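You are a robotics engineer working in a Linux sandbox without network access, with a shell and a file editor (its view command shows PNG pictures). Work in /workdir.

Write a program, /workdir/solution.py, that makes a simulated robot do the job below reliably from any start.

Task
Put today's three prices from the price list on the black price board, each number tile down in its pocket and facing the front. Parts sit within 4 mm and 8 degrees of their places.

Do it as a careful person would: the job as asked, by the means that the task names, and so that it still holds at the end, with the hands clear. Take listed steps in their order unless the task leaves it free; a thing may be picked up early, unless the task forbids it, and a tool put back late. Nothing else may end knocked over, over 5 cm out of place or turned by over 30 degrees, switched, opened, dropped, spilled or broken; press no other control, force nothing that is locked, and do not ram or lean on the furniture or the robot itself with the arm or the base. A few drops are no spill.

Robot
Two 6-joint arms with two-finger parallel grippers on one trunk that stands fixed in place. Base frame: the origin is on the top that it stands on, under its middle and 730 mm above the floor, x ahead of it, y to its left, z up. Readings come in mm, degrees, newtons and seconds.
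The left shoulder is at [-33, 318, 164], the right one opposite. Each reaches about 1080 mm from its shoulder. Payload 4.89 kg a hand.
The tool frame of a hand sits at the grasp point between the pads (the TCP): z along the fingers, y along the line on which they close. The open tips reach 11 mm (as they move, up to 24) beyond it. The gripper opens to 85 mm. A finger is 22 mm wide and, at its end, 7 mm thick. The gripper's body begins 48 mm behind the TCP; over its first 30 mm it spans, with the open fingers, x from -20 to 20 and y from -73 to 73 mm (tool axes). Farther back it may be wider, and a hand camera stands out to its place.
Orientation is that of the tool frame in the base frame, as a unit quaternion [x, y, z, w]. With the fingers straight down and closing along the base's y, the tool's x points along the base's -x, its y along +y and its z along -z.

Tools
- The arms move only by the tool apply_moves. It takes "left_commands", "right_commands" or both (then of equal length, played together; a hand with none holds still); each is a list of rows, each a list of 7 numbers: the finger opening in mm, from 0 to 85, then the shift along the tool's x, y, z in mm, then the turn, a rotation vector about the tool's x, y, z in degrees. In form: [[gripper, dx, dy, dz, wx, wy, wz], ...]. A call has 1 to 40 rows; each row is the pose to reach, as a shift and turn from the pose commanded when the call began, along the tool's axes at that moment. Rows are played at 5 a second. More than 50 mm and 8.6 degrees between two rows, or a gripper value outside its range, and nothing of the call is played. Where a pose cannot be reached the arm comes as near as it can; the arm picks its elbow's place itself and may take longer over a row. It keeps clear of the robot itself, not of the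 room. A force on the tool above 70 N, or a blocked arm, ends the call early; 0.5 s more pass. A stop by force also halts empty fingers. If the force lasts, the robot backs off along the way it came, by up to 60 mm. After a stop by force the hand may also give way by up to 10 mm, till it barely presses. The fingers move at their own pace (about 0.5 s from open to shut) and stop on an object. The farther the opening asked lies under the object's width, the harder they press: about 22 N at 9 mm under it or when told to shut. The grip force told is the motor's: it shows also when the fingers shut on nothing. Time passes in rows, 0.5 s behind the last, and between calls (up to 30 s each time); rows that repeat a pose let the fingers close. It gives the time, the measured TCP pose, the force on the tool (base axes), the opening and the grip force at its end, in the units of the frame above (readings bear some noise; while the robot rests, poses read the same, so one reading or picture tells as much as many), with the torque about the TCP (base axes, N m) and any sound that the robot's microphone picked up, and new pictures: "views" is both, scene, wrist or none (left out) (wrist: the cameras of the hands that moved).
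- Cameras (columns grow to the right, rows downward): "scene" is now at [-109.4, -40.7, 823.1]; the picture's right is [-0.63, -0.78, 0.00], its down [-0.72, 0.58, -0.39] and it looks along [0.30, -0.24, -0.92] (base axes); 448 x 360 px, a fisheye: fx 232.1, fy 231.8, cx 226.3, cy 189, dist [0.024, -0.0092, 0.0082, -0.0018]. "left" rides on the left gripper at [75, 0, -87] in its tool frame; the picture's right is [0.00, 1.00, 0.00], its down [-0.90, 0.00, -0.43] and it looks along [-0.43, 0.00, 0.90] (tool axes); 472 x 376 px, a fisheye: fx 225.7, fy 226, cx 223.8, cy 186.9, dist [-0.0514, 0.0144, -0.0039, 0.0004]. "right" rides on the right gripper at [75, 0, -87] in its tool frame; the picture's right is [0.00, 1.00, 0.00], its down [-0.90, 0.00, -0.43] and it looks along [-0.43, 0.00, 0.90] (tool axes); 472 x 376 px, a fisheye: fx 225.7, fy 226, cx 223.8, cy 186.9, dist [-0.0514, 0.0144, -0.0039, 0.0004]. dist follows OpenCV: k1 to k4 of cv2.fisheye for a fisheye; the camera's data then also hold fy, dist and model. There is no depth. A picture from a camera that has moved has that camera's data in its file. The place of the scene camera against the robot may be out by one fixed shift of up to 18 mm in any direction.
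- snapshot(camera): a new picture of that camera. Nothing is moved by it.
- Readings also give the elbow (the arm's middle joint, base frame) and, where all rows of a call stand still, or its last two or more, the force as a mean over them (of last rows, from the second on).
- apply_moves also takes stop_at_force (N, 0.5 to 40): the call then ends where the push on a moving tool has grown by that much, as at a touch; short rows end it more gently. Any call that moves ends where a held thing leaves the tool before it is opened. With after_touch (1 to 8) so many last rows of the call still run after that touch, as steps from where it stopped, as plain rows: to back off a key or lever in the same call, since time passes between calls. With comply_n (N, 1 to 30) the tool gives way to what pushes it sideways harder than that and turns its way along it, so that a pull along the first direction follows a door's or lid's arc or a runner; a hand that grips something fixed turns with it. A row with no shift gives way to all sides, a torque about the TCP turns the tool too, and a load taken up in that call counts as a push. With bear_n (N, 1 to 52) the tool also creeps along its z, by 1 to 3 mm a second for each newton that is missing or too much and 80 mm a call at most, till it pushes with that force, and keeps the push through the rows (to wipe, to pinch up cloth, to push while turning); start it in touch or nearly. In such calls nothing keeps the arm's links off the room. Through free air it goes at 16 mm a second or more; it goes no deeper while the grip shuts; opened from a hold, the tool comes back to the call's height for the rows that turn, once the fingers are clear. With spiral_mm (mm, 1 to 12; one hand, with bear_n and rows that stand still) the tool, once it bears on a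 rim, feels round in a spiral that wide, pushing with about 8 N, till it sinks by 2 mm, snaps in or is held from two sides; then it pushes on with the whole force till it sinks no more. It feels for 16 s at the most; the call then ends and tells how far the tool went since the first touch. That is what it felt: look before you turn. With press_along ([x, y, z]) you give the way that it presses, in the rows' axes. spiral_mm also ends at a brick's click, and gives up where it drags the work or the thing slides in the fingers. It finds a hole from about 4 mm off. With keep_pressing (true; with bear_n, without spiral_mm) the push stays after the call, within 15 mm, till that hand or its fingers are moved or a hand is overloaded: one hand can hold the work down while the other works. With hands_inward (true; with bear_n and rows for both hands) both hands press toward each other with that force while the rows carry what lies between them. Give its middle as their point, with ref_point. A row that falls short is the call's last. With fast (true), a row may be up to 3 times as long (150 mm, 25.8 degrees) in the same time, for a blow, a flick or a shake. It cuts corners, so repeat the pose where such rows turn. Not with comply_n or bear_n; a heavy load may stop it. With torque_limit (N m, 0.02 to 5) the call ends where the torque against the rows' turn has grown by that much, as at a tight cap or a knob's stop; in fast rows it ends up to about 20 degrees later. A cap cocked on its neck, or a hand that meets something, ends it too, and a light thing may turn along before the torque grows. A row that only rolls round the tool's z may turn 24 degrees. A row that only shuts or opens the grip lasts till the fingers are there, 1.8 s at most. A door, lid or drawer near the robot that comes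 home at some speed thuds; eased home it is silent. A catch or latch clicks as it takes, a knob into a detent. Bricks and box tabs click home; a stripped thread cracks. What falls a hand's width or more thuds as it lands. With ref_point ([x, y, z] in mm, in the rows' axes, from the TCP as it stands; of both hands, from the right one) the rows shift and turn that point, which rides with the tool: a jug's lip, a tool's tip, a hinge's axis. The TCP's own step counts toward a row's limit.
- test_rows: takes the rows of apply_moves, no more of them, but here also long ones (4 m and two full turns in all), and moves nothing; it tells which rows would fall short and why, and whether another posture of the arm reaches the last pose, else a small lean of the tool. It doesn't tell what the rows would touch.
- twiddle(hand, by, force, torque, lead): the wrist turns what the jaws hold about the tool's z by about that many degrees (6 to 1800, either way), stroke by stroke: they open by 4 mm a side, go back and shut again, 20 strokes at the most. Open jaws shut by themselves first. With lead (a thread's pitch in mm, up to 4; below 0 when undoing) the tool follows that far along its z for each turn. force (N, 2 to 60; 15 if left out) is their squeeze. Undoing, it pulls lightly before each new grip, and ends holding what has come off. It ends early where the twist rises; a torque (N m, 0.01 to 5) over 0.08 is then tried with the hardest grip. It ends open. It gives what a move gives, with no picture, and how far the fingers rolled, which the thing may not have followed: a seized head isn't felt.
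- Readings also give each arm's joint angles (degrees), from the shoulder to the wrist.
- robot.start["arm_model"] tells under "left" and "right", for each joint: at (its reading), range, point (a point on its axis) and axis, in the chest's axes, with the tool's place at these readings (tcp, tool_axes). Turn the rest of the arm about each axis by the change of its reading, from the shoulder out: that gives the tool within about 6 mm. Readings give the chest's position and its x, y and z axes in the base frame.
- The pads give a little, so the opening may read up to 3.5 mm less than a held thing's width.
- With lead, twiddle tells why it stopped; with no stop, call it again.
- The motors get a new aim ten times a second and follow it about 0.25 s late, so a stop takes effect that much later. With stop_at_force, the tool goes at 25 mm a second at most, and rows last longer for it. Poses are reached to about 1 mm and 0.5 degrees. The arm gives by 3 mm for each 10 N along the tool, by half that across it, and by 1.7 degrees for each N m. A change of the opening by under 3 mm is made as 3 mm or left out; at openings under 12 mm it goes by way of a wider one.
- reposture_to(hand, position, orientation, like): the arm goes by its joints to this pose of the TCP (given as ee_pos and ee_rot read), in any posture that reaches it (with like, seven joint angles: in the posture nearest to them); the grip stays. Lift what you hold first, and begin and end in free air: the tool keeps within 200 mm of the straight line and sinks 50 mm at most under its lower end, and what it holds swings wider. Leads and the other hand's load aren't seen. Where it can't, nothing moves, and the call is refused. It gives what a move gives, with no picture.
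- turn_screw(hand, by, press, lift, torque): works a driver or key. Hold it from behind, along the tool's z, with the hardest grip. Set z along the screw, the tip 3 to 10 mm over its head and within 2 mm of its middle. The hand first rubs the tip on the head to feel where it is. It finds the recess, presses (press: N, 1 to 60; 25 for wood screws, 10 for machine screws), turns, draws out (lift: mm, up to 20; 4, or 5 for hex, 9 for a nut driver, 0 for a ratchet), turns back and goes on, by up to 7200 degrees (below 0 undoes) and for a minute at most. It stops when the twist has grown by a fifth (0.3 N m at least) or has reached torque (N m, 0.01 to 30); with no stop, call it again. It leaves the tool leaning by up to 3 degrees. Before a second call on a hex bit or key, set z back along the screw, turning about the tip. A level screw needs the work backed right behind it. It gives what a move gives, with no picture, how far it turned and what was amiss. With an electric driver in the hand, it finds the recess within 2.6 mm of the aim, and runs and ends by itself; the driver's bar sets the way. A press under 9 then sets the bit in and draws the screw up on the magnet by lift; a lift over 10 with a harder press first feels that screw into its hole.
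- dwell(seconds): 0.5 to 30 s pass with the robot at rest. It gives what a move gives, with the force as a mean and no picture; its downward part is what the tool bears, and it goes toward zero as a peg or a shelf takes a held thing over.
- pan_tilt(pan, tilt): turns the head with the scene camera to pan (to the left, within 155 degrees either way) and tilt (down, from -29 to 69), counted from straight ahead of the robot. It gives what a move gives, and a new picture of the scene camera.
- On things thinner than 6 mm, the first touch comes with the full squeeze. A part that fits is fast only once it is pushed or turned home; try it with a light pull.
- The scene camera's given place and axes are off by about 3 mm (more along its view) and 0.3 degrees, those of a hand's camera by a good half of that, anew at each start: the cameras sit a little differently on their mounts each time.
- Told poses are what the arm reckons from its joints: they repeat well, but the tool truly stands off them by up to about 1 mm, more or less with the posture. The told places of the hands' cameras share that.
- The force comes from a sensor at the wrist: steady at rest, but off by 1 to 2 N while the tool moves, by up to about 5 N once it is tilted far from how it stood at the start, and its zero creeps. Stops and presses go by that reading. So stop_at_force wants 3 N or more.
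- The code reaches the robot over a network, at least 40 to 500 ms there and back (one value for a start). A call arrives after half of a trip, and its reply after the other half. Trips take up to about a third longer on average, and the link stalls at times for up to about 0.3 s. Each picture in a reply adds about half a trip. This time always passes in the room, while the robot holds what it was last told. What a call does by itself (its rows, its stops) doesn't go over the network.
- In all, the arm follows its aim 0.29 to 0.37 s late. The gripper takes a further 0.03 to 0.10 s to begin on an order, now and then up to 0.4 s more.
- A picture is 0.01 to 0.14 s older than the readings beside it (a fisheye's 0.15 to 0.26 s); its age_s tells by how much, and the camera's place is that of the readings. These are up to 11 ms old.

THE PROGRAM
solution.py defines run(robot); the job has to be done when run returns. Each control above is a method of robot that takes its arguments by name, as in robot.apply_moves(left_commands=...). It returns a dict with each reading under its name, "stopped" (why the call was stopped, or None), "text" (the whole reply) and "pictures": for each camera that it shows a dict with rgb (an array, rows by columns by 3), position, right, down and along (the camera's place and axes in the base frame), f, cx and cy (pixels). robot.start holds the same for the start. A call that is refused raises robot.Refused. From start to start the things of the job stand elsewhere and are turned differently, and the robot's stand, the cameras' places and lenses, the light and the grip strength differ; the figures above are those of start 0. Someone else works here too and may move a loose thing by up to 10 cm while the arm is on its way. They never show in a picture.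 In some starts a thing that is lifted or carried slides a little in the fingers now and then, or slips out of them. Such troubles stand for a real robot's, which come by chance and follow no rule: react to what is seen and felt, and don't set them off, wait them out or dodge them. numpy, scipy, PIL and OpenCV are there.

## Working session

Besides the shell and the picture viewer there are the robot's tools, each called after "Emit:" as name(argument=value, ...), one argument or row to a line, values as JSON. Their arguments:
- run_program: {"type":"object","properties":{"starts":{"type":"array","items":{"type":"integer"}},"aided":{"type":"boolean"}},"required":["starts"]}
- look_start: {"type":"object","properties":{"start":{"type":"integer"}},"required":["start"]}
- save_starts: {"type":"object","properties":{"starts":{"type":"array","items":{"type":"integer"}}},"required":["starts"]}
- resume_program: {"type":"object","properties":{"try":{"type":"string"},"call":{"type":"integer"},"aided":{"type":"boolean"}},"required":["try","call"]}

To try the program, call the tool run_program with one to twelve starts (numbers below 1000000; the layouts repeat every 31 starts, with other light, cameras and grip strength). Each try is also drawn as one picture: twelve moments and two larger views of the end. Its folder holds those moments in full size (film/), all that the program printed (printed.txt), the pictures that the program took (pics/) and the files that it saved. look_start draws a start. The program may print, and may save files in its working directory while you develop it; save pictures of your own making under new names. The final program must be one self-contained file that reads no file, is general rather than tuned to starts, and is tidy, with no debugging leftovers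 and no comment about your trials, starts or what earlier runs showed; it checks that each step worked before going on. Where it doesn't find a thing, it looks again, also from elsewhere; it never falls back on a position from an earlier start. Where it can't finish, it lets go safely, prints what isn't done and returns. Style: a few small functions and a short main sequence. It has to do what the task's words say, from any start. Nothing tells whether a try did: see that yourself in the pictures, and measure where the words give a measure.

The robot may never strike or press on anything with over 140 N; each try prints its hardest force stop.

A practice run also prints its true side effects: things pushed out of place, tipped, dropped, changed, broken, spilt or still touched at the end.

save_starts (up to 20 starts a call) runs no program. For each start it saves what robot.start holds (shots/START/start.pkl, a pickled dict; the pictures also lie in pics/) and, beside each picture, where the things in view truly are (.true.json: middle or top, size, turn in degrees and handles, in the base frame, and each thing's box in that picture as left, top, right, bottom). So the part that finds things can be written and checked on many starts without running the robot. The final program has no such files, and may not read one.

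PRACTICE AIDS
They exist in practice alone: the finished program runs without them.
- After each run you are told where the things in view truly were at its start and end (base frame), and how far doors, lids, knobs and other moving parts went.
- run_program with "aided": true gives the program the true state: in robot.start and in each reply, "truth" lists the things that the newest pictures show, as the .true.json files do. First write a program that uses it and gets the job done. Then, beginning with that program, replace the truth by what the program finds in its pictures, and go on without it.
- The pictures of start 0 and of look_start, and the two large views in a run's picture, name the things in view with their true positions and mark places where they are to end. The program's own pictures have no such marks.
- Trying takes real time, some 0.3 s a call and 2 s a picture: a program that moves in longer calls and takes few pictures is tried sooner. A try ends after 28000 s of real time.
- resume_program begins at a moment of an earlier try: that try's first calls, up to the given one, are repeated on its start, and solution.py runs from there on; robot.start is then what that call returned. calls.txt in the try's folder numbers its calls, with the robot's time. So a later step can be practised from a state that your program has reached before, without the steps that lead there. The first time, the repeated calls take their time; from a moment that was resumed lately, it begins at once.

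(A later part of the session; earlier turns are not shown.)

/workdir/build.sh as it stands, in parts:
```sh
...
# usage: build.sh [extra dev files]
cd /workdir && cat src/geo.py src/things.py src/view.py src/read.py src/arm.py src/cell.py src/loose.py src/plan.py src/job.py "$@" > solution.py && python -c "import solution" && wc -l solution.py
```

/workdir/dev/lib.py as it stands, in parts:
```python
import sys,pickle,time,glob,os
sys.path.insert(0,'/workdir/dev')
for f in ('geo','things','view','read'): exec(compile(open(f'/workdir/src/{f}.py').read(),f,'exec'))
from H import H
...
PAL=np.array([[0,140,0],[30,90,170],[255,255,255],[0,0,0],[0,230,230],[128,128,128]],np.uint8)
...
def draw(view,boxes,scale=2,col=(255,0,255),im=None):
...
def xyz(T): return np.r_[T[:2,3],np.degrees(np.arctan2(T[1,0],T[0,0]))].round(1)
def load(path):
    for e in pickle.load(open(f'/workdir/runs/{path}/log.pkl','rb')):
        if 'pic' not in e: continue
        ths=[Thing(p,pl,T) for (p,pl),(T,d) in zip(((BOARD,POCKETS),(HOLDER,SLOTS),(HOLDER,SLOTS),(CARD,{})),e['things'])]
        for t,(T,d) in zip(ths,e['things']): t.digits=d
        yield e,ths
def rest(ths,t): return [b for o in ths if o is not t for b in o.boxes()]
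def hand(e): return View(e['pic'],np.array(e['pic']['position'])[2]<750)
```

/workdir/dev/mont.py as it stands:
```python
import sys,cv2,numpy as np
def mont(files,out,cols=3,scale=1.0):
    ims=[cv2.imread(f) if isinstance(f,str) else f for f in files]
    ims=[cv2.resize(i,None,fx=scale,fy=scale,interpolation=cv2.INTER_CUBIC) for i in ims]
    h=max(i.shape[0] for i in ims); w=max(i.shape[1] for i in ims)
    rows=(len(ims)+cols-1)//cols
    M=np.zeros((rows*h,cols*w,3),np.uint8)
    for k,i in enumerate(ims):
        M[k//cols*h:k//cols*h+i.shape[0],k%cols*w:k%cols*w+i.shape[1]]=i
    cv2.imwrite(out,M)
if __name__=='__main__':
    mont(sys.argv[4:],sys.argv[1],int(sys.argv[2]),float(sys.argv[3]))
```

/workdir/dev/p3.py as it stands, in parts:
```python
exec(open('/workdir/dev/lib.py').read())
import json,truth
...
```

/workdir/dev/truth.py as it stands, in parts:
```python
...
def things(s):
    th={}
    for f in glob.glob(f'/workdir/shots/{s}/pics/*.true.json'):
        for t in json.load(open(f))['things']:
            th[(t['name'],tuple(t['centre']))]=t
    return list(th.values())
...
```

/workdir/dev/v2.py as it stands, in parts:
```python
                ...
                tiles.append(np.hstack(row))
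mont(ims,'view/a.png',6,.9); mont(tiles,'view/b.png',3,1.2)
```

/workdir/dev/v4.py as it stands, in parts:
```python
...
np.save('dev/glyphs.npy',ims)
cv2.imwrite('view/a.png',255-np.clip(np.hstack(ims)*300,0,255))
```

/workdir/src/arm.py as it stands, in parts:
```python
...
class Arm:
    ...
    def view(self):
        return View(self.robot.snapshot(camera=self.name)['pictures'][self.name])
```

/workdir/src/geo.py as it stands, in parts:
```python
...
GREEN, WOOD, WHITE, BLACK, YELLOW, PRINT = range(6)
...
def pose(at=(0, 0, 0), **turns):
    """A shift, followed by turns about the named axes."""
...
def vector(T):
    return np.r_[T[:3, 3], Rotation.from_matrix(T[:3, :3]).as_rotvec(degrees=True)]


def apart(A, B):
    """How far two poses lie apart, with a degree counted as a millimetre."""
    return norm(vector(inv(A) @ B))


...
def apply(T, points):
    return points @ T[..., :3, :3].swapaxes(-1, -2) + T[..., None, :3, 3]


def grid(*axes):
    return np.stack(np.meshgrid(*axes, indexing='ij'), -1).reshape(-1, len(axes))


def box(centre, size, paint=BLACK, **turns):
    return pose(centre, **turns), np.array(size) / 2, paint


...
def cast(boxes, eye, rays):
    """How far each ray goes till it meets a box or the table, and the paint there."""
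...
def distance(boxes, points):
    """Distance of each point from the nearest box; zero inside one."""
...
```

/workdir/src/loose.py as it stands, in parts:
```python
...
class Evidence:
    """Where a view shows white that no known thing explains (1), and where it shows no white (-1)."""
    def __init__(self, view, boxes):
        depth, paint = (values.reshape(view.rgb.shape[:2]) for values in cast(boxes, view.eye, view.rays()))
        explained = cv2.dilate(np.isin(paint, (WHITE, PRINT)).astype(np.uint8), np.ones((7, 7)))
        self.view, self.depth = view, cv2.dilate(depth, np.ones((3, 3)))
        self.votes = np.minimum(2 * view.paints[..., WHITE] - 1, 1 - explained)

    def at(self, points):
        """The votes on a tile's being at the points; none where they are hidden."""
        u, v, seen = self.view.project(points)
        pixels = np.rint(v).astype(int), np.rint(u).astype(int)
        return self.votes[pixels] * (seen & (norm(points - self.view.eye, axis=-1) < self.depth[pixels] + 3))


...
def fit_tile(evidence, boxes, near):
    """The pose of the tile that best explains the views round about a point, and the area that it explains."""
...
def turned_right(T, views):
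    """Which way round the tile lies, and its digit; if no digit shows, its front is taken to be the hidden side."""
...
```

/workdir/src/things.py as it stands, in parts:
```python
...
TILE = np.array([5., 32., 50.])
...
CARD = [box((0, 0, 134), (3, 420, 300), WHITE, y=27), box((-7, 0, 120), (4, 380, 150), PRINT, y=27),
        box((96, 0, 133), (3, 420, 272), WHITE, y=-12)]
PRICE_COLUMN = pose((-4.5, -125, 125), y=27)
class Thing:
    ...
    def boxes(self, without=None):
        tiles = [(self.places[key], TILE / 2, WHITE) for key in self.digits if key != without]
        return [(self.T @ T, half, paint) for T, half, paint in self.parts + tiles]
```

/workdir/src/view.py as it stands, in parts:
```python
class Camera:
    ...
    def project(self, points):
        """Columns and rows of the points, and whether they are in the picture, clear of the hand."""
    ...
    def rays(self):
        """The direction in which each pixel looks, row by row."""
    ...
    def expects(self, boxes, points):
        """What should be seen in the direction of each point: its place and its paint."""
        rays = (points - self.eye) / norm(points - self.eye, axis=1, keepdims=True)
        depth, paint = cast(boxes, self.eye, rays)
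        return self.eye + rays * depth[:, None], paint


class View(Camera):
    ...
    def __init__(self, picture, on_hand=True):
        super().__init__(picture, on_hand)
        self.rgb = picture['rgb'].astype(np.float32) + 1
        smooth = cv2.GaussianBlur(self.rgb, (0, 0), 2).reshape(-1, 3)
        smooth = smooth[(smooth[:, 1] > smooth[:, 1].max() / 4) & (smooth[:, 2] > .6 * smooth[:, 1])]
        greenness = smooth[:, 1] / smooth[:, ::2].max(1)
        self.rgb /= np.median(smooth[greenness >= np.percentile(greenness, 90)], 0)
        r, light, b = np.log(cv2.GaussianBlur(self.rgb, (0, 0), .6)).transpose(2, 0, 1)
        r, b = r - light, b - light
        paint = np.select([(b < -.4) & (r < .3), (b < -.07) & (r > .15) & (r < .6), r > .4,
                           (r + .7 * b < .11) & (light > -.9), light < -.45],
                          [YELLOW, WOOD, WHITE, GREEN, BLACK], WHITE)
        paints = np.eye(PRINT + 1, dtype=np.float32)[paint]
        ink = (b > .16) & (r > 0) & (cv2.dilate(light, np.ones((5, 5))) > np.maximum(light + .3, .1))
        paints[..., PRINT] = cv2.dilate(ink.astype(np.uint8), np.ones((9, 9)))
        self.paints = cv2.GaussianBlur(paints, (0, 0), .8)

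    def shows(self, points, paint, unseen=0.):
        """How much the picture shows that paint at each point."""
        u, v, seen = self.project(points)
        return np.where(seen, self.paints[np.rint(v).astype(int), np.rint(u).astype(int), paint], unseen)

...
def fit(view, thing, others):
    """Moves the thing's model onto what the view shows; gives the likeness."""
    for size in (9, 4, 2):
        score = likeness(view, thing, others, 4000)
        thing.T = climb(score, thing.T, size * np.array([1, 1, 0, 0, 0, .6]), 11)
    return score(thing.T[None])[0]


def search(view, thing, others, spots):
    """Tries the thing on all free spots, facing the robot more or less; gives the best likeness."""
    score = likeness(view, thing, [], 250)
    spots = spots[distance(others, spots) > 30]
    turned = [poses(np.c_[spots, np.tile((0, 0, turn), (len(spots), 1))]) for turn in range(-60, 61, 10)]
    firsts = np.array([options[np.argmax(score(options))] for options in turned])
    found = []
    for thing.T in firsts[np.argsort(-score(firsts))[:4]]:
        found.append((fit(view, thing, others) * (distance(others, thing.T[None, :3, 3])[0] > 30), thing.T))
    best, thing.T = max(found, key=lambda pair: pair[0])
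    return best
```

View /workdir/runs/014_start1/film.png

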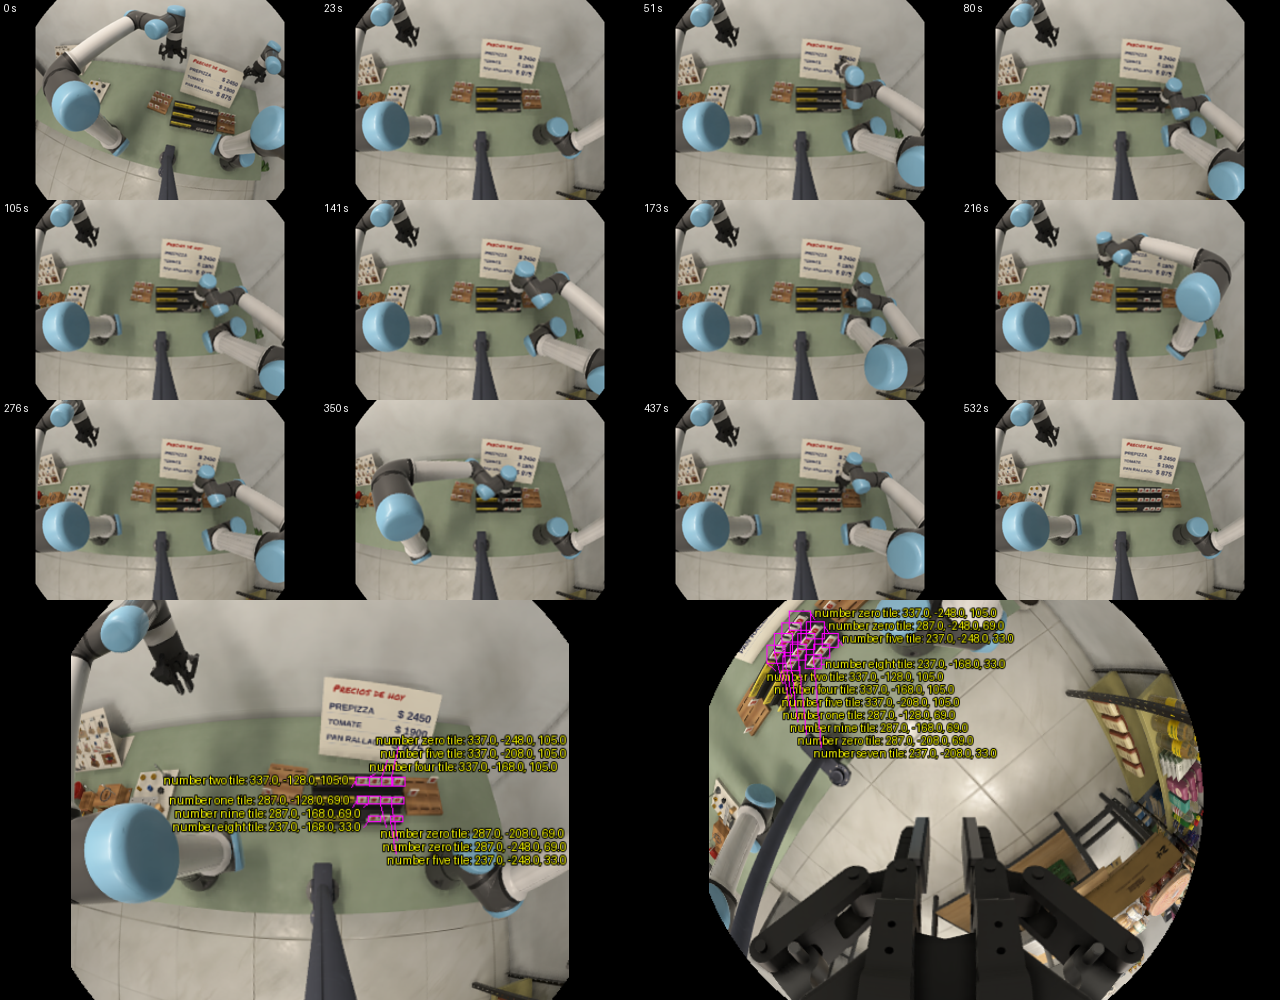

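```bash
cd /workdir && sed -i "s/for f in ('geo','things','view','read')/for f in ('geo','things','view','read','arm','cell','loose','plan')/" dev/lib.py && python - <<'E'
s=open('dev/lib.py').read()
s=s.replace("""        for t,(T,d) in zip(ths,e['things']): t.digits=d
        yield""","""        for t,(T,d) in zip(ths,e['things']): t.digits=d
        yield""").replace("import sys,pickle","import sys,pickle")
s+='''
def paintim(v): return PAL[np.argmax(v.paints[...,:5],-1)]
'''
open('dev/lib.py','w').write(s)
E
cat > dev/v7.py <<'E'
exec(open('/workdir/dev/lib.py').read())
ims=[]
for run,idx in (('014_start0',(23,13)),('014_start1',(21,4))):
    L=list(load(run))
    for i in idx:
        e,ths=L[i]; v=hand(e); fit(v,ths[0],rest(ths,ths[0]))
        ims+= [draw(v,ths[0].boxes(),1.5)[:400],cv2.resize(paintim(v),None,fx=1.5,fy=1.5,interpolation=0)[:400]]
mont(ims,'view/a.png',2)
L=list(load('014_start0')); ims=[]
for e,ths in L[25:30]:
    v=hand(e); ev=Evidence(v,rest(ths,None)); ims+=[e['pic']['rgb'][:260,:,::-1],((ev.votes[:260,:,None].repeat(3,2)+1)*127).astype(np.uint8)]
mont(ims,'view/b.png',4,.75)
E
python dev/v7.py
```

```text
(no output)
```

View /workdir/view/a.png

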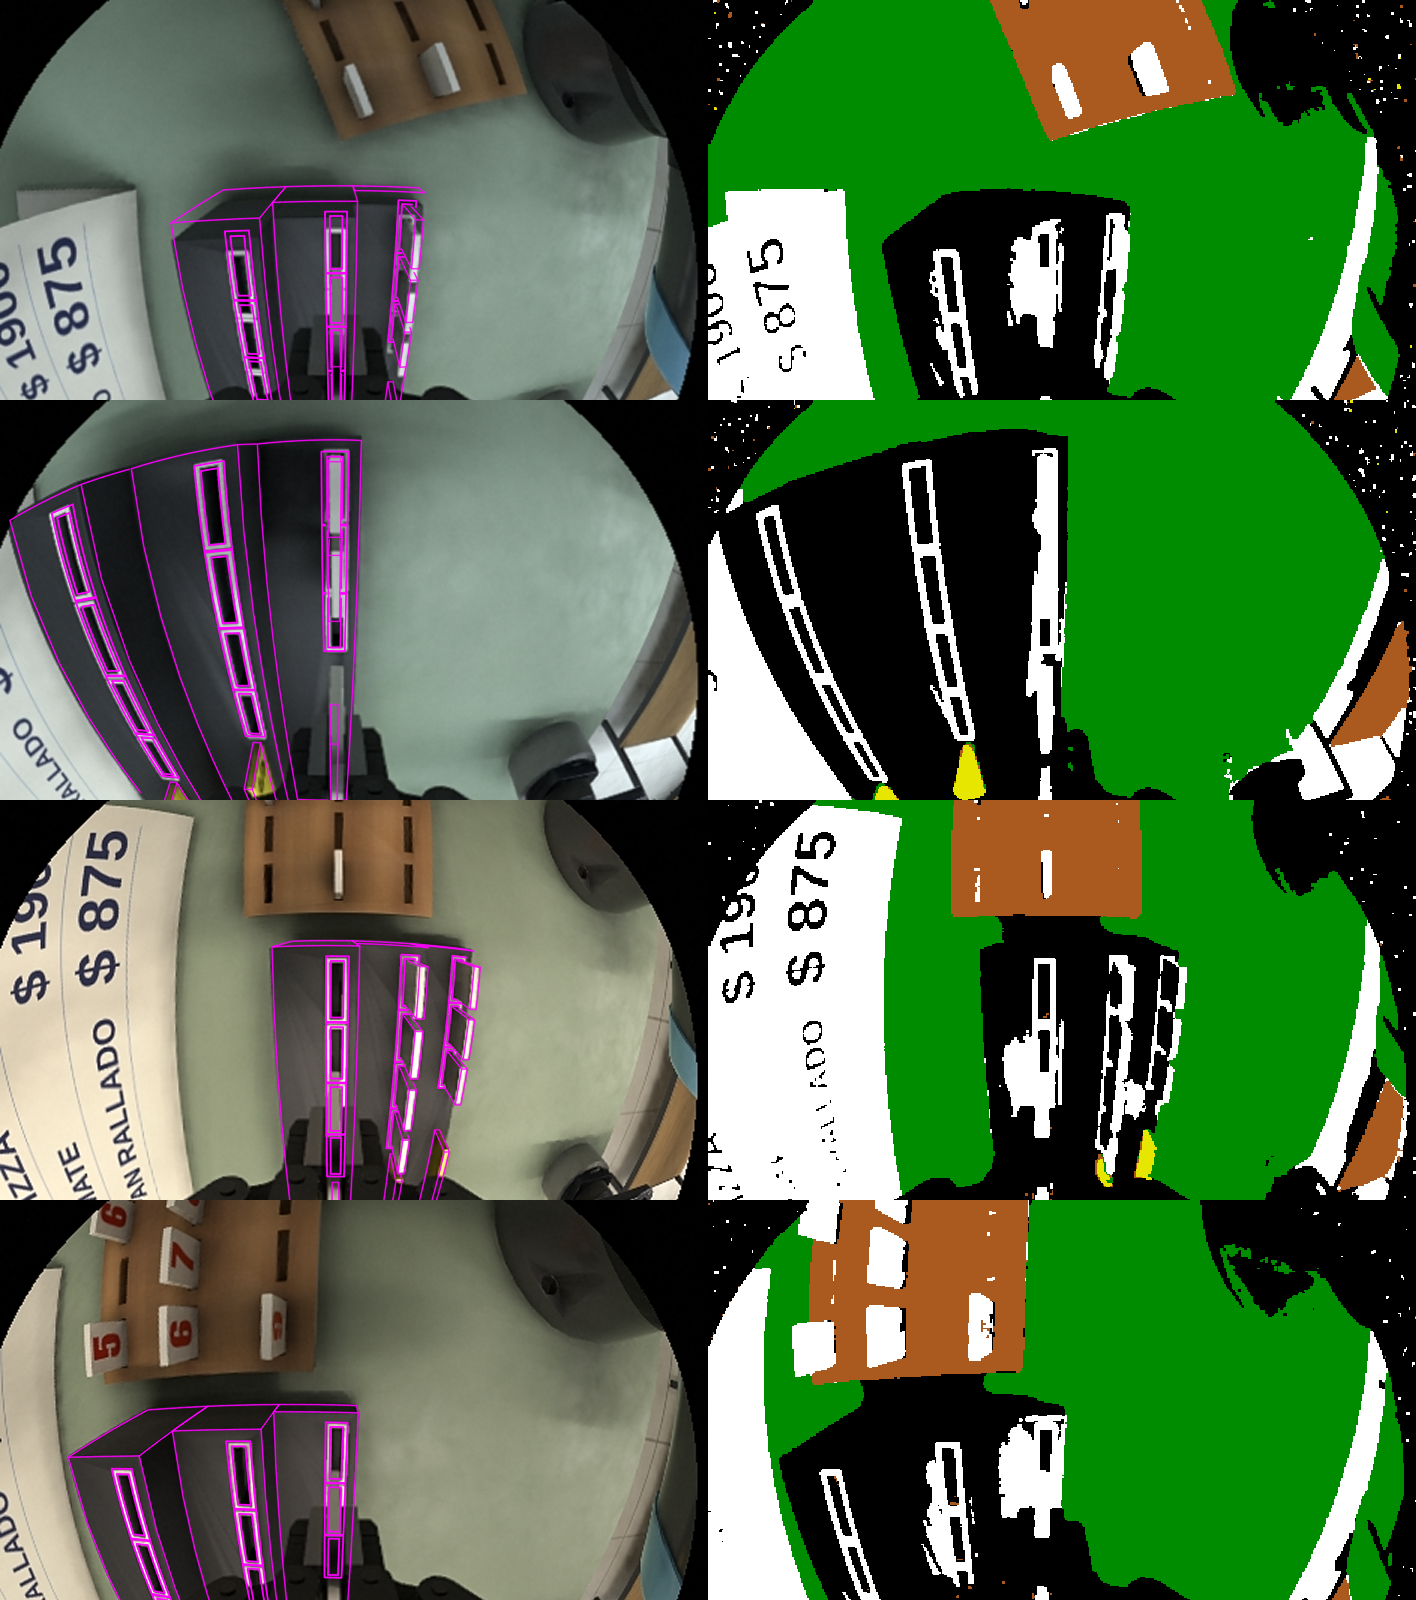

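View /workdir/view/b.png

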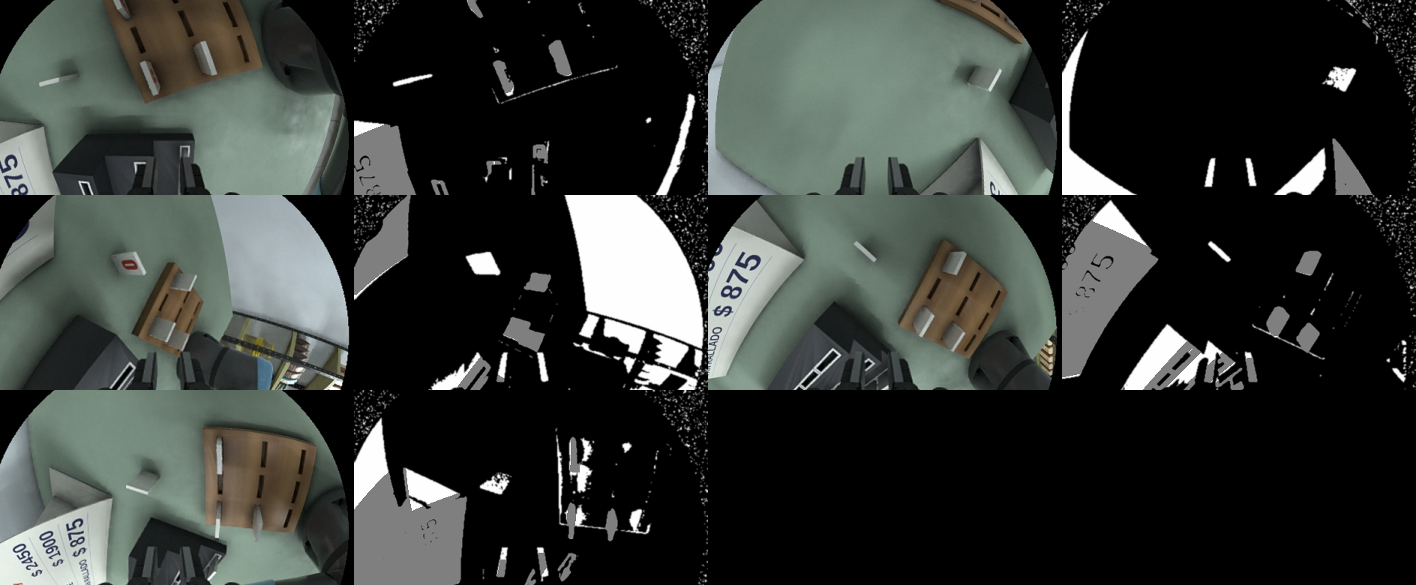

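```bash
cd /workdir && cat > dev/v8.py <<'E'
exec(open('/workdir/dev/lib.py').read())
from multiprocessing import Pool
def one(run):
    rng=np.random.default_rng(0); out={k:[] for k in ('green','wood','black','tile','frame')}
    for n,(e,ths) in enumerate(load(run)):
        if e['tag'] not in('holder','board') : continue
        v=hand(e); t=ths[0] if e['tag']=='board' else min(ths[1:3],key=lambda h:norm(h.T[:3,3]-v.eye))
        if fit(v,t,rest(ths,t))<.72: continue
        R=v.rays(); bx=t.boxes(); d,p=cast(bx+rest(ths,t),v.eye,R); P=v.eye+R*d[:,None]
        ok=v.project(P)[2]; own=distance(bx,P)<.1; sh=v.rgb.shape[:2]
        tl=distance(bx[len(t.parts):],P)<.1 if t.digits and None not in [0 if e['tag']=='board' else x for x in t.digits.values()] else np.zeros(len(P),bool)
        ok&=(abs(np.arange(len(P))%sh[1]-v.camera['cx'])>25)|(np.arange(len(P))//sh[1]<160)
        r,l,b=np.log(cv2.GaussianBlur(v.rgb,(0,0),.6)).transpose(2,0,1); top=l-cv2.morphologyEx(l,cv2.MORPH_OPEN,np.ones((7,7)))
        F=np.c_[(r-l).ravel(),(b-l).ravel(),l.ravel(),top.ravel()]
        for k,m,er in (('green',(p==GREEN)&(distance(bx,P)<50)&(distance(rest(ths,t),P)>30)&(P[:,0]>170)&(P[:,0]<450),7),('wood',own&(p==WOOD),7),('black',own&(p==BLACK),7),('tile',tl,5),('frame',own&(p==WHITE)&~tl,2)):
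            m=cv2.erode((m&ok).reshape(sh).astype(np.uint8),np.ones((er,er))).ravel()>0
            if m.sum()>10: out[k].append(F[rng.choice(np.flatnonzero(m),min(400,m.sum()),replace=False)])
    return out
with Pool(2) as p: O=p.map(one,['014_start0','014_start1']+[f'013_start{s}' for s in (3,15,20,22,24,27,29)])
D={k:np.concatenate([x for o in O for x in o[k]]) for k in O[0]}; pickle.dump(D,open('dev/paint.pkl','wb'))
E
cat > dev/v9.py <<'E'
import pickle,numpy as np,cv2
D=pickle.load(open('dev/paint.pkl','rb')); col=dict(green=(0,170,0),wood=(0,110,230),black=(0,0,0),tile=(255,0,255),frame=(255,120,0))
ims=[]
for (i,j,xr,yr) in ((0,1,(-.15,.7),(-.45,.35)),(0,2,(-.15,.7),(-2.2,1.2)),(1,2,(-.45,.35),(-2.2,1.2))):
    im=np.full((520,520,3),255,np.uint8)
    for t in np.arange(-2.2,1.3,.1):
        x=int((t-xr[0])/(xr[1]-xr[0])*520); y=int(520-(t-yr[0])/(yr[1]-yr[0])*520); c=(120,120,120) if abs(t)<.01 else (225,225,225)
        cv2.line(im,(x,0),(x,520),c); cv2.line(im,(0,y),(520,y),c)
    pts=[(F[i],F[j],k) for k in D for F in D[k][np.random.default_rng(0).permutation(len(D[k]))[:4000]]]
    for n in np.random.default_rng(1).permutation(len(pts)):
        a,b,k=pts[n]; x=int((a-xr[0])/(xr[1]-xr[0])*520); y=int(520-(b-yr[0])/(yr[1]-yr[0])*520)
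        if 0<=x<520 and 0<=y<520: im[y,x]=col[k]
    ims.append(im)
cv2.imwrite('view/a.png',np.hstack(ims))
for k in D: print(k,len(D[k]),*[np.percentile(D[k][:,i],[2,10,50,90,98]).round(2) for i in range(4)])
E
OMP_NUM_THREADS=1 OPENBLAS_NUM_THREADS=1 python dev/v8.py && python dev/v9.py
```

```text
green 34800 [-0.01 -0.    0.01  0.03  0.03] [-0.02 -0.01  0.    0.02  0.03] [-0.58 -0.31  0.03  0.22  0.33] [0.   0.   0.   0.02 0.03]
wood 23600 [0.31 0.34 0.38 0.41 0.44] [-0.3  -0.26 -0.22 -0.14 -0.08] [-1.1  -0.78 -0.44 -0.08  0.12] [0.   0.   0.01 0.04 0.09]
black 11200 [0.02 0.05 0.09 0.12 0.15] [0.05 0.11 0.15 0.18 0.21] [-2.05 -1.74 -1.18 -0.76 -0.6 ] [0.   0.   0.01 0.08 0.17]
tile 8253 [0.08 0.1  0.13 0.55 1.42] [-0.35 -0.02  0.08  0.12  0.14] [-1.42 -0.76  0.09  0.58  0.73] [0.   0.   0.04 0.49 0.89]
frame 29403 [0.08 0.1  0.14 0.56 1.41] [-0.45 -0.19  0.08  0.12  0.14] [-1.74 -0.89 -0.02  0.41  0.56] [0.   0.   0.24 1.33 1.5 ]
```

View /workdir/view/a.png

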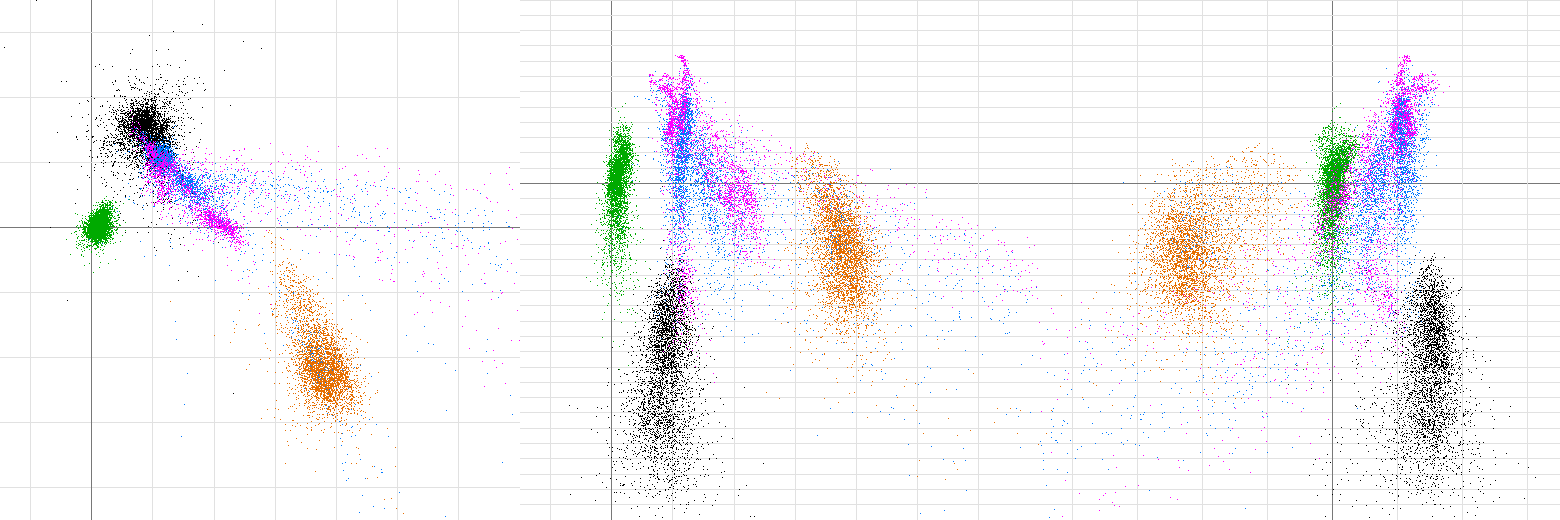

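```bash
cd /workdir && cat > dev/v10.py <<'E'
exec(open('/workdir/dev/lib.py').read())
for run,idx in (('014_start0',(23,28,25,13)),('014_start1',(21,4,23,25))):
    L=list(load(run))
    for i in idx:
        e,ths=L[i]; v=hand(e); t=ths[0]; t.T=pose((237.5,-249,0))
        R=v.rays(); bx=t.boxes(); d,p=cast(bx+rest(ths,t),v.eye,R); P=v.eye+R*d[:,None]; sh=v.rgb.shape[:2]
        ok=v.project(P)[2]&(distance(bx,P)<.1)&(p==BLACK)&((abs(np.arange(len(P))%sh[1]-v.camera['cx'])>12)|(np.arange(len(P))//sh[1]<165))
        m=cv2.erode(ok.reshape(sh).astype(np.uint8),np.ones((9,9)))>0
        r,l,b=np.log(cv2.GaussianBlur(v.rgb,(0,0),.6)).transpose(2,0,1); m&=l>-.55
        if m.sum()>5: print(run,i,m.sum(),*[np.percentile(x[m],[5,50,95]).round(2) for x in (r-l,b-l,l)])
L=list(load('014_start0'))
for i in (26,29):
    e,ths=L[i]; v=hand(e); T=pose((388,-360,25),z=90); P=apply(T,grid([0.],np.arange(-12,13,3),np.arange(-20,21,3))); u,w,_=v.project(P)
    r,l,b=np.log(cv2.GaussianBlur(v.rgb,(0,0),.6))[w.astype(int),u.astype(int)].T; print('tile',*[np.percentile(x,[5,50,95]).round(2) for x in (r-l,b-l,l)])
ims=[draw(hand(e),ths[3].boxes(),1.3) for e,ths in (L[26],L[29],L[25])]; mont(ims,'view/a.png',3,.85)
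E
python dev/v10.py
```

```text
014_start0 23 1952 [0.09 0.1  0.12] [0.15 0.16 0.17] [-0.54 -0.5  -0.43]
014_start0 28 1407 [0.09 0.1  0.11] [0.16 0.17 0.18] [-0.37 -0.27 -0.21]
014_start0 13 449 [0.08 0.09 0.11] [0.15 0.16 0.17] [-0.55 -0.53 -0.45]
014_start1 21 1611 [0.09 0.1  0.12] [0.14 0.15 0.16] [-0.54 -0.49 -0.38]
014_start1 4 2301 [0.09 0.11 0.12] [0.14 0.15 0.16] [-0.54 -0.48 -0.35]
014_start1 23 1952 [0.1  0.11 0.12] [0.14 0.15 0.16] [-0.54 -0.48 -0.38]
014_start1 25 1386 [0.09 0.11 0.12] [0.13 0.15 0.16] [-0.55 -0.5  -0.42]
tile [0.07 0.08 0.09] [0.05 0.05 0.06] [-0.41 -0.11 -0.02]
tile [0.06 0.07 0.08] [0.05 0.06 0.06] [-0.26  0.02  0.13]
```

View /workdir/view/a.png

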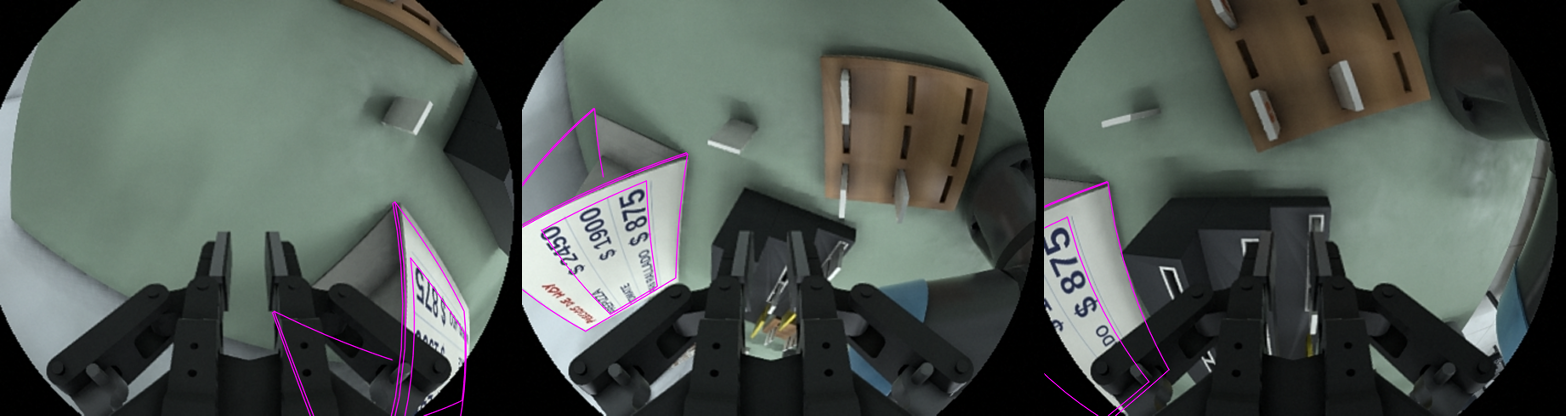

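```bash
cd /workdir && sed -n '1,27p' runs/014_start0/notes.txt | cut -c1-150; python - <<'E'
s=open('src/view.py').read()
old=s[s.index("        paint = np.select("):s.index("        paints = np.eye")]
s=s.replace(old,'''        paint = np.select([(b < -.4) & (r < .3), (r > .1) & (r < .6) & (b < np.clip(.4 * r - .11, -.05, -.01)),
                           r > .4, (r + .7 * b < .08) & (light > -.9), light - 7 * np.clip(b - .12, -.05, .06) < -.45],
                          [YELLOW, WOOD, WHITE, GREEN, BLACK], WHITE)
''')
open('src/view.py','w').write(s)
s=open('src/things.py').read()
s=s.replace("box((96, 0, 133), (3, 420, 272), WHITE, y=-12)]","box((96, 0, 133), (3, 420, 272), WHITE, y=-12), box((28, 0, 1), (192, 420, 2), WHITE)]")
open('src/things.py','w').write(s)
s=open('src/loose.py').read()
old=s[s.index("        explained = cv2"):s.index("    def at(self")]
s=s.replace(old,'''        explained = cv2.dilate(np.isin(paint, (WHITE, PRINT)).astype(np.uint8), np.ones((7, 7)))
        white = view.paints[..., WHITE]
        _, patches, sizes, _ = cv2.connectedComponentsWithStats((white > .5) * (1 - explained))
        explained[(sizes[patches, cv2.CC_STAT_AREA] > 3500) & (patches > 0)] = 1
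        self.view, self.depth = view, cv2.dilate(depth, np.ones((3, 3)))
        self.votes = np.minimum(2 * white - 1, 1 - explained)

''')
open('src/loose.py','w').write(s)
E
cat > dev/v11.py <<'E'
exec(open('/workdir/dev/lib.py').read())
for run,idx in (('014_start0',(23,24,13)),('014_start1',(21,4,23,25,27))):
    L=list(load(run))
    for i in idx:
        e,ths=L[i]; v=hand(e); s=fit(v,ths[0],rest(ths,ths[0])); print(run,i,round(s,2),xyz(ths[0].T))
L=list(load('014_start0')); ims=[]
for a in (16,25,30,35):
    t0=time.time(); ev=[Evidence(hand(e),rest(ths,None)) for e,ths in L[a:a+5]]; t1=time.time()
    T,area=fit_tile(ev,rest(L[a][1],None),L[a][0]['near']); print(vector(T).round(1),round(area),turned_right(T,[x.view for x in ev])[1],round(t1-t0,1),round(time.time()-t1,1))
    if a==25:
        for x in ev: ims+=[draw(x.view,[(T,TILE/2,WHITE)],1)[:260],((x.votes[:260,:,None].repeat(3,2)+1)*127).astype(np.uint8)]
mont(ims,'view/b.png',4,.75)
E
export OMP_NUM_THREADS=1 OPENBLAS_NUM_THREADS=1; python dev/v11.py; python dev/p3.py | awk '{print}' | cut -c1-125 | sed -n '1,22p'
```

```text
18/25 survey [[225.9, -238.6, -0.4], [167.1, 154.6, -2.1], [229.2, -400.9, 21.8], [536.0, -82.7, -7.9]]
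32/35 fit 0 holder 0.88 [175.0, 145.9, -2.6] d [7.9, -8.7, -0.5]
32/35 read holder True -43321000
53/60 fit 1 holder 0.76 [238.8, -411.8, 19.5] d [9.6, -10.9, -2.3]
58/66 fit 2 holder 0.8 [236.7, -413.5, 20.7] d [-2.1, -1.7, 1.2]
66/80 fit 3 holder 0.22 [163.4, -269.4, 24.4] d [-73.3, 144.1, 3.7]
74/89 fit 4 holder 0.84 [237.4, -411.6, 20.9] d [0.7, 1.9, 0.2]
81/96 fit 5 holder 0.76 [236.8, -413.3, 20.5] d [-0.6, -1.7, -0.4]
106/131 fit 6 holder 0.81 [236.6, -413.0, 20.4] d [-0.2, 0.3, -0.1]
106/131 read holder True --N876655
124/144 fit 7 card 0.71 [558.1, -98.1, -8.7] d [22.1, -15.4, -0.8]
124/144 prices 24501900875
124/147 plan 5 holder pocket right tests 3 w 5.0 slant 0 area 550 lift 1 to [226.0, -239.0, 33.0]
129/151 fit 8 holder 0.83 [237.5, -413.2, 21.2] d [0.9, -0.2, 0.8]
134/153   feel [0.01, 0.66, -0.19] 17.9 None
142/164 fit 9 board 0.84 [237.6, -249.4, -0.1] d [11.7, -10.8, 0.3]
149/171   feel [0.02, 0.59, 1.91] 4.7 stopped in row 17 (r
151/173   bear None [0.1, 0.1, -0.1] 4.7 None
174/211 plan 7 holder pocket left tests 28 w 5.0 slant 0 area 550 lift 1 to [238.0, -209.0, 33.0]
184/218 fit 10 holder 0.91 [236.4, -410.6, 20.5] d [-1.1, 2.6, -0.7]
188/221   feel [0.55, -0.31, -0.39] 17.9 None
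195/229 fit 11 board 0.89 [236.7, -247.1, 0.0] d [-0.9, 2.3, 0.1]
201/234   feel [0.56, 0.28, 13.91] 4.7 stopped in row 12 (l
204/238   bear 4 [0.0, -0.3, -12.1] 4.7 stopped in row 5 (left hand): it sank an
221/256 plan 8 holder pocket right tests 14 w 5.0 slant 15 area 561 lift 1 to [237.0, -167.0, 33.0]
232/262 fit 12 holder 0.77 [239.9, -412.0, 17.6] d [3.5, -1.4, -2.9]
237/264   feel [-0.57, -0.37, -0.28] 17.9 None
014_start0 23 0.82 [ 236.9 -249.4    1.3]
014_start0 24 0.79 [ 2.372e+02 -2.573e+02  1.000e-01]
014_start0 13 0.81 [ 237.6 -246.3   -0.6]
014_start1 21 0.74 [ 237.9 -250.9   -0.5]
014_start1 4 0.74 [ 239.1 -251.6    1. ]
014_start1 23 0.72 [ 237.9 -252.4    0.5]
014_start1 25 0.75 [ 2.38e+02 -2.51e+02 -2.00e-01]
014_start1 27 0.76 [ 2.381e+02 -2.512e+02 -2.000e-01]
[ 387.6 -359.5   25.    -0.     0.     2. ] 626 9 0.4 1.6
[ 388.2 -359.3   25.    -0.    -0.    89.7] 616 0 0.4 1.6
[ 388.  -359.7   25.    -0.    -0.    90.4] 411 None 0.4 1.6
[ 388.4 -359.2   25.   127.9  126.7   -0. ] 617 0 0.4 1.7
11 [100.0, -189.0, 2.0] 0.6 | [ 6. 12. -0.] 0.68 [10. 12.  2.] 0.73 | [7. 8. 0.] 0.87 false [207. 212.] 0.27 9.2
0 [227.0, -239.0, -0.0] 0.63 | [-10.  11.   0.] 0.77 [-7.  8.  2.] 0.72 | [-12.  14.   2.] 0.88 false [ 323. -342.] 0.26 9.3
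2 [241.0, -348.0, 3.0] 0.59 | [-6.  5.  1.] 0.77 [-8.  7.  2.] 0.74 | [-11.  13.   1.] 0.87 false [ 439. -489.] 0.2 8.5
1 [242.0, -251.0, 3.0] 0.6 | [-3.  6. -1.] 0.74 [-5.  0.  1.] 0.73 | [-8.  8.  1.] 0.86 false [121. 376.] 0.27 8.7
3 [249.0, -352.0, 1.0] 0.62 | [10. -2. -0.] 0.78 [13. -4.  0.] 0.7 | [13. -6. -3.] 0.87 false [142. 422.] 0.29 8.6
10 [253.0, -356.0, 2.0] 0.62 | [14. -6. -0.] 0.77 [17. -8.  0.] 0.69 | [18. -7.  2.] 0.84 false [347.  44.] 0.26 8.6
4 [137.0, -248.0, 2.0] 0.59 | [-7.  2.  0.] 0.78 [-10.   3.  -0.] 0.73 | [-10.   3.   0.] 0.86 false [263. 141.] 0.0 8.1
7 [252.0, -245.0, 3.0] 0.59 | [ 6.  9. -1.] 0.78 [4. 9. 0.] 0.73 | [ 2.  3. -0.] 0.87 false [485.  39.] 0.17 8.5
5 [252.0, -345.0, 1.0] 0.65 | [15.  5.  0.] 0.79 [14.  3.  2.] 0.71 | [12.  8.  0.] 0.88 false [495.  46.] 0.0 8.4
8 [231.0, -247.0, 2.0] 0.61 | [-10.   0.   0.] 0.76 [-11.   4.   0.] 0.76 | [-8.  2. -0.] 0.86 false [169. 293.] 0.26 8.6
6 [244.0, -345.0, 2.0] 0.6 | [ 3.  7. -0.] 0.78 [2. 4. 1.] 0.72 | [-2.  5. -1.] 0.86 false [292.  75.] 0.0 8.5
9 [242.0, -244.0, 2.0] 0.6 | [-3.  6.  0.] 0.77 [-5.  8.  0.] 0.74 | [-9.  7.  1.] 0.86 false [ 453. -364.] 0.24 8.7
0 [237.0, -242.0, 4.0] 0.61 | [-9. 12. -0.] 0.77 [-8.  8.  2.] 0.72 | [-11.  14.   2.] 0.88 false [ 331. -356.] 0.23 8.9
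19 [94.0, -207.0, 0.0] 0.63 | [ 6. -9.  1.] 0.65 [  7. -11.   1.] 0.73 | [  8. -15.  -0.] 0.88 false [152. 181.] 0.0 9.0
11 [97.0, -186.0, 1.0] 0.6 | [ 6. 12. -0.] 0.68 [10. 13.  1.] 0.73 | [ 8.  9. -0.] 0.87 false [211. 211.] 0.27 9.0
20 [238.0, -351.0, 1.0] 0.62 | [ 3. -1. -0.] 0.78 [ 4. -5. -0.] 0.69 | [4. 7. 1.] 0.87 false [ 301. -542.] 0.0 8.9
15 [239.0, -254.0, 3.0] 0.6 | [-8. -6. -0.] 0.77 [-7. -3. -0.] 0.75 | [-2. -3. -3.] 0.88 false [ 326. -440.] 0.2 9.0
22 [253.0, -354.0, 2.0] 0.59 | [10. -6.  1.] 0.77 [10. -3.  0.] 0.7 | [4. 1. 2.] 0.87 false [ 409. -418.] 0.36 8.8
24 [192.0, -395.0, 1.0] 0.62 | [4. 7. 1.] 0.77 [6. 1. 2.] 0.7 | [-2. 12.  1.] 0.86 false [196. 455.] 0.33 8.8
3 [252.0, -353.0, 2.0] 0.6 | [11. -2.  0.] 0.78 [12. -5.  0.] 0.7 | [14. -7. -4.] 0.87 false [142. 419.] 0.29 9.1
27 [255.0, -138.0, 0.0] 0.62 | [17. 13.  0.] 0.74 [17.  8.  0.] 0.75 | [16. 15.  2.] 0.87 false [151. 305.] 0.29 8.9
29 [249.0, -353.0, 3.0] 0.6 | [4. 1. 1.] 0.76 [ 6. -1.  0.] 0.66 | [0. 3. 1.] 0.87 false [131. 374.] 0.27 8.8
```

View /workdir/view/b.png

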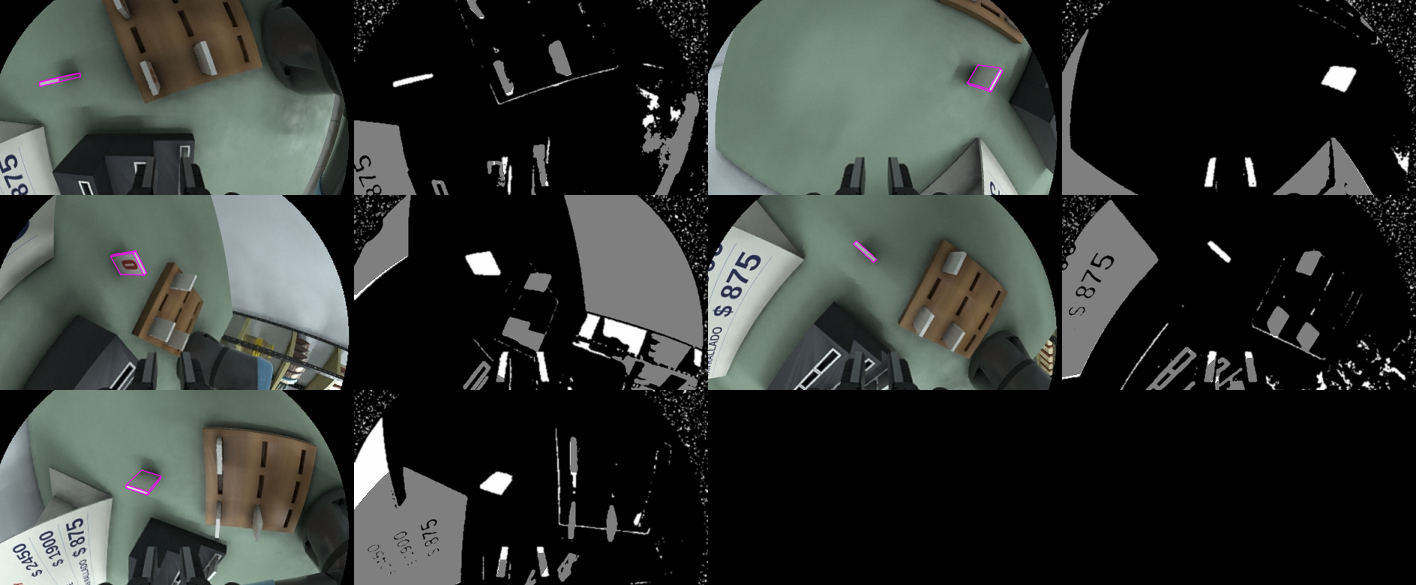

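```bash
cd /workdir && cat > dev/v12.py <<'E'
exec(open('/workdir/dev/lib.py').read())
from multiprocessing import Pool
def one(run):
    for i,(e,ths) in enumerate(load(run)):
        if e['tag']!='holder' or i<3 or i%2: continue
        v=hand(e); t=min(ths[1:3],key=lambda h:norm(h.T[:3,3]-v.eye)); s=fit(v,t,rest(ths,t)); T=t.T; out=[]
        for d in ((0,45),(0,-45),(55,0),(-55,0),(30,30),(-25,35),(70,-70)):
            t.T=T@pose((*d,0)); B=t.T; q=fit(v,t,rest(ths,t)); out.append('  ok' if apart(t.T,T)<3 else f'{q:.2f}'+('*' if apart(t.T,B)>20 else ''))
        print(run,i,round(s,2),*out,flush=True)
with Pool(2) as p: p.map(one,['014_start0','014_start1'])
E
export OMP_NUM_THREADS=1 OPENBLAS_NUM_THREADS=1; python dev/v12.py
```

```text
014_start1 10 0.89 0.82*   ok 0.60 0.57   ok   ok 0.50
014_start0 4 0.89 0.62   ok 0.60 0.60   ok   ok 0.49*
014_start1 12 0.85 0.00 0.63 0.50 0.52 0.50*   ok 0.46*
014_start1 14 0.89 0.80 0.69 0.57 0.56 0.72*   ok 0.51*
014_start0 6 0.89 0.61   ok 0.75 0.63   ok 0.60* 0.56*
014_start1 16 0.89 0.52 0.00 0.63 0.54 0.63*   ok 0.00*
014_start0 8 0.87 0.59 0.74 0.58 0.55   ok 0.59* 0.61*
014_start1 20 0.9 0.79*   ok 0.46* 0.57   ok   ok 0.45*
014_start0 10 0.92   ok   ok 0.51 0.52 0.51*   ok 0.44*
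014_start0 12 0.85 0.64   ok 0.45 0.55   ok   ok 0.39*
014_start1 22 0.93 0.64 0.64 0.54 0.45   ok 0.64* 0.52*
014_start0 22 0.91 0.00 0.61 0.50 0.56 0.50*   ok 0.46*
014_start1 24 0.92 0.80 0.66 0.52 0.66*   ok   ok 0.54*
014_start1 26 0.92 0.84   ok 0.49* 0.47* 0.83*   ok 0.37
```

```bash
cd /workdir && python - <<'E'
s=open('src/view.py').read()
s=s.replace("def search(",'''def stray_wood(view, thing, others):
    """The share of wood that the view shows on the bare table round the thing, or lacks on it."""
    points = apply(thing.T, grid(*[np.arange(-130, 131, 5)] * 2, [9]))
    paint = view.expects(thing.boxes() + others, points)[1]
    wood = points[(paint == WOOD) & view.project(points)[2]]
    return (view.shows(points[paint == GREEN], WOOD).sum() + view.shows(wood, GREEN).sum()) / max(len(wood), 1)


def search(''')
open('src/view.py','w').write(s)
s=open('dev/v12.py').read()
s=s.replace("f'{q:.2f}'+('*' if apart(t.T,B)>20 else '')","f'{q:.2f}/{stray_wood(v,t,rest(ths,t)):.2f}'").replace("T=t.T; out=[]","T=t.T; out=[f'TRUE {stray_wood(v,t,rest(ths,t)):.3f}']").replace("or i<3 or i%2","or i%2").replace("['014_start0','014_start1']","['014_start0','014_start1','013_start29']")
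open('dev/v12.py','w').write(s)
E
export OMP_NUM_THREADS=1 OPENBLAS_NUM_THREADS=1; python dev/v12.py
```

```text
014_start1 0 0.9 TRUE 0.043 0.72/0.66 0.66/0.54 0.74/0.70 0.60/0.60 0.56/1.20 0.72/0.67 0.58/1.11
014_start0 0 0.9 TRUE 0.043 0.71/0.65 0.66/0.51 0.75/0.69 0.60/0.57 0.56/1.16 0.71/0.64 0.54/1.11
014_start1 10 0.89 TRUE 0.032 0.82/0.91   ok 0.60/0.69 0.57/0.72   ok   ok 0.50/1.39
014_start0 2 0.89 TRUE 0.004 0.64/0.53 0.66/0.56 0.62/0.63 0.71/0.56   ok 0.64/0.51 0.63/1.49
014_start1 12 0.85 TRUE 0.051 0.00/1.01 0.63/0.29 0.50/0.89 0.52/0.77 0.50/0.87   ok 0.46/0.94
014_start0 4 0.89 TRUE 0.055 0.62/0.66   ok 0.60/0.72 0.60/0.47   ok   ok 0.49/1.03
014_start1 14 0.89 TRUE 0.006 0.80/0.61 0.69/0.37 0.57/0.79 0.56/0.75 0.72/1.48   ok 0.51/0.89
014_start1 16 0.89 TRUE 0.014 0.52/0.36 0.00/1.37 0.63/0.76 0.54/0.75 0.63/0.75   ok 0.00/8.99
014_start0 6 0.89 TRUE 0.026 0.61/0.63   ok 0.75/0.65 0.63/0.59   ok 0.60/0.61 0.56/0.98
014_start1 20 0.9 TRUE 0.024 0.79/0.78   ok 0.46/0.80 0.57/0.74   ok   ok 0.45/0.93
014_start0 8 0.87 TRUE 0.003 0.59/0.37 0.74/0.55 0.58/0.82 0.55/0.59   ok 0.59/0.37 0.61/1.78
014_start1 22 0.93 TRUE 0.009 0.64/0.53 0.64/0.59 0.54/0.71 0.45/0.72   ok 0.64/0.52 0.52/1.12
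014_start0 10 0.92 TRUE 0.006   ok   ok 0.51/0.78 0.52/0.63 0.51/0.78   ok 0.44/1.94
014_start0 12 0.85 TRUE 0.050 0.64/1.23   ok 0.45/0.78 0.55/0.52   ok   ok 0.39/1.03
014_start1 24 0.92 TRUE 0.009 0.80/0.56 0.66/0.36 0.52/0.71 0.66/1.40   ok   ok 0.54/0.99
014_start0 22 0.91 TRUE 0.009 0.00/1.00 0.61/0.38 0.50/0.85 0.56/0.76 0.50/0.87   ok 0.46/0.95
014_start1 26 0.92 TRUE 0.010 0.84/0.69   ok 0.49/2.19 0.47/2.21 0.83/0.80   ok 0.37/1.24
013_start29 0 0.91 TRUE 0.022 0.68/0.67 0.64/0.59 0.75/0.27 0.79/0.56 0.57/0.73 0.68/0.67 0.57/0.68
013_start29 2 0.9 TRUE 0.015 0.69/0.61 0.69/0.55 0.72/0.71 0.57/0.63 0.69/0.61 0.69/0.60 0.55/1.08
013_start29 4 0.81 TRUE 0.026 0.64/0.52 0.60/0.61 0.63/0.80 0.68/0.62   ok   ok 0.54/1.31
```

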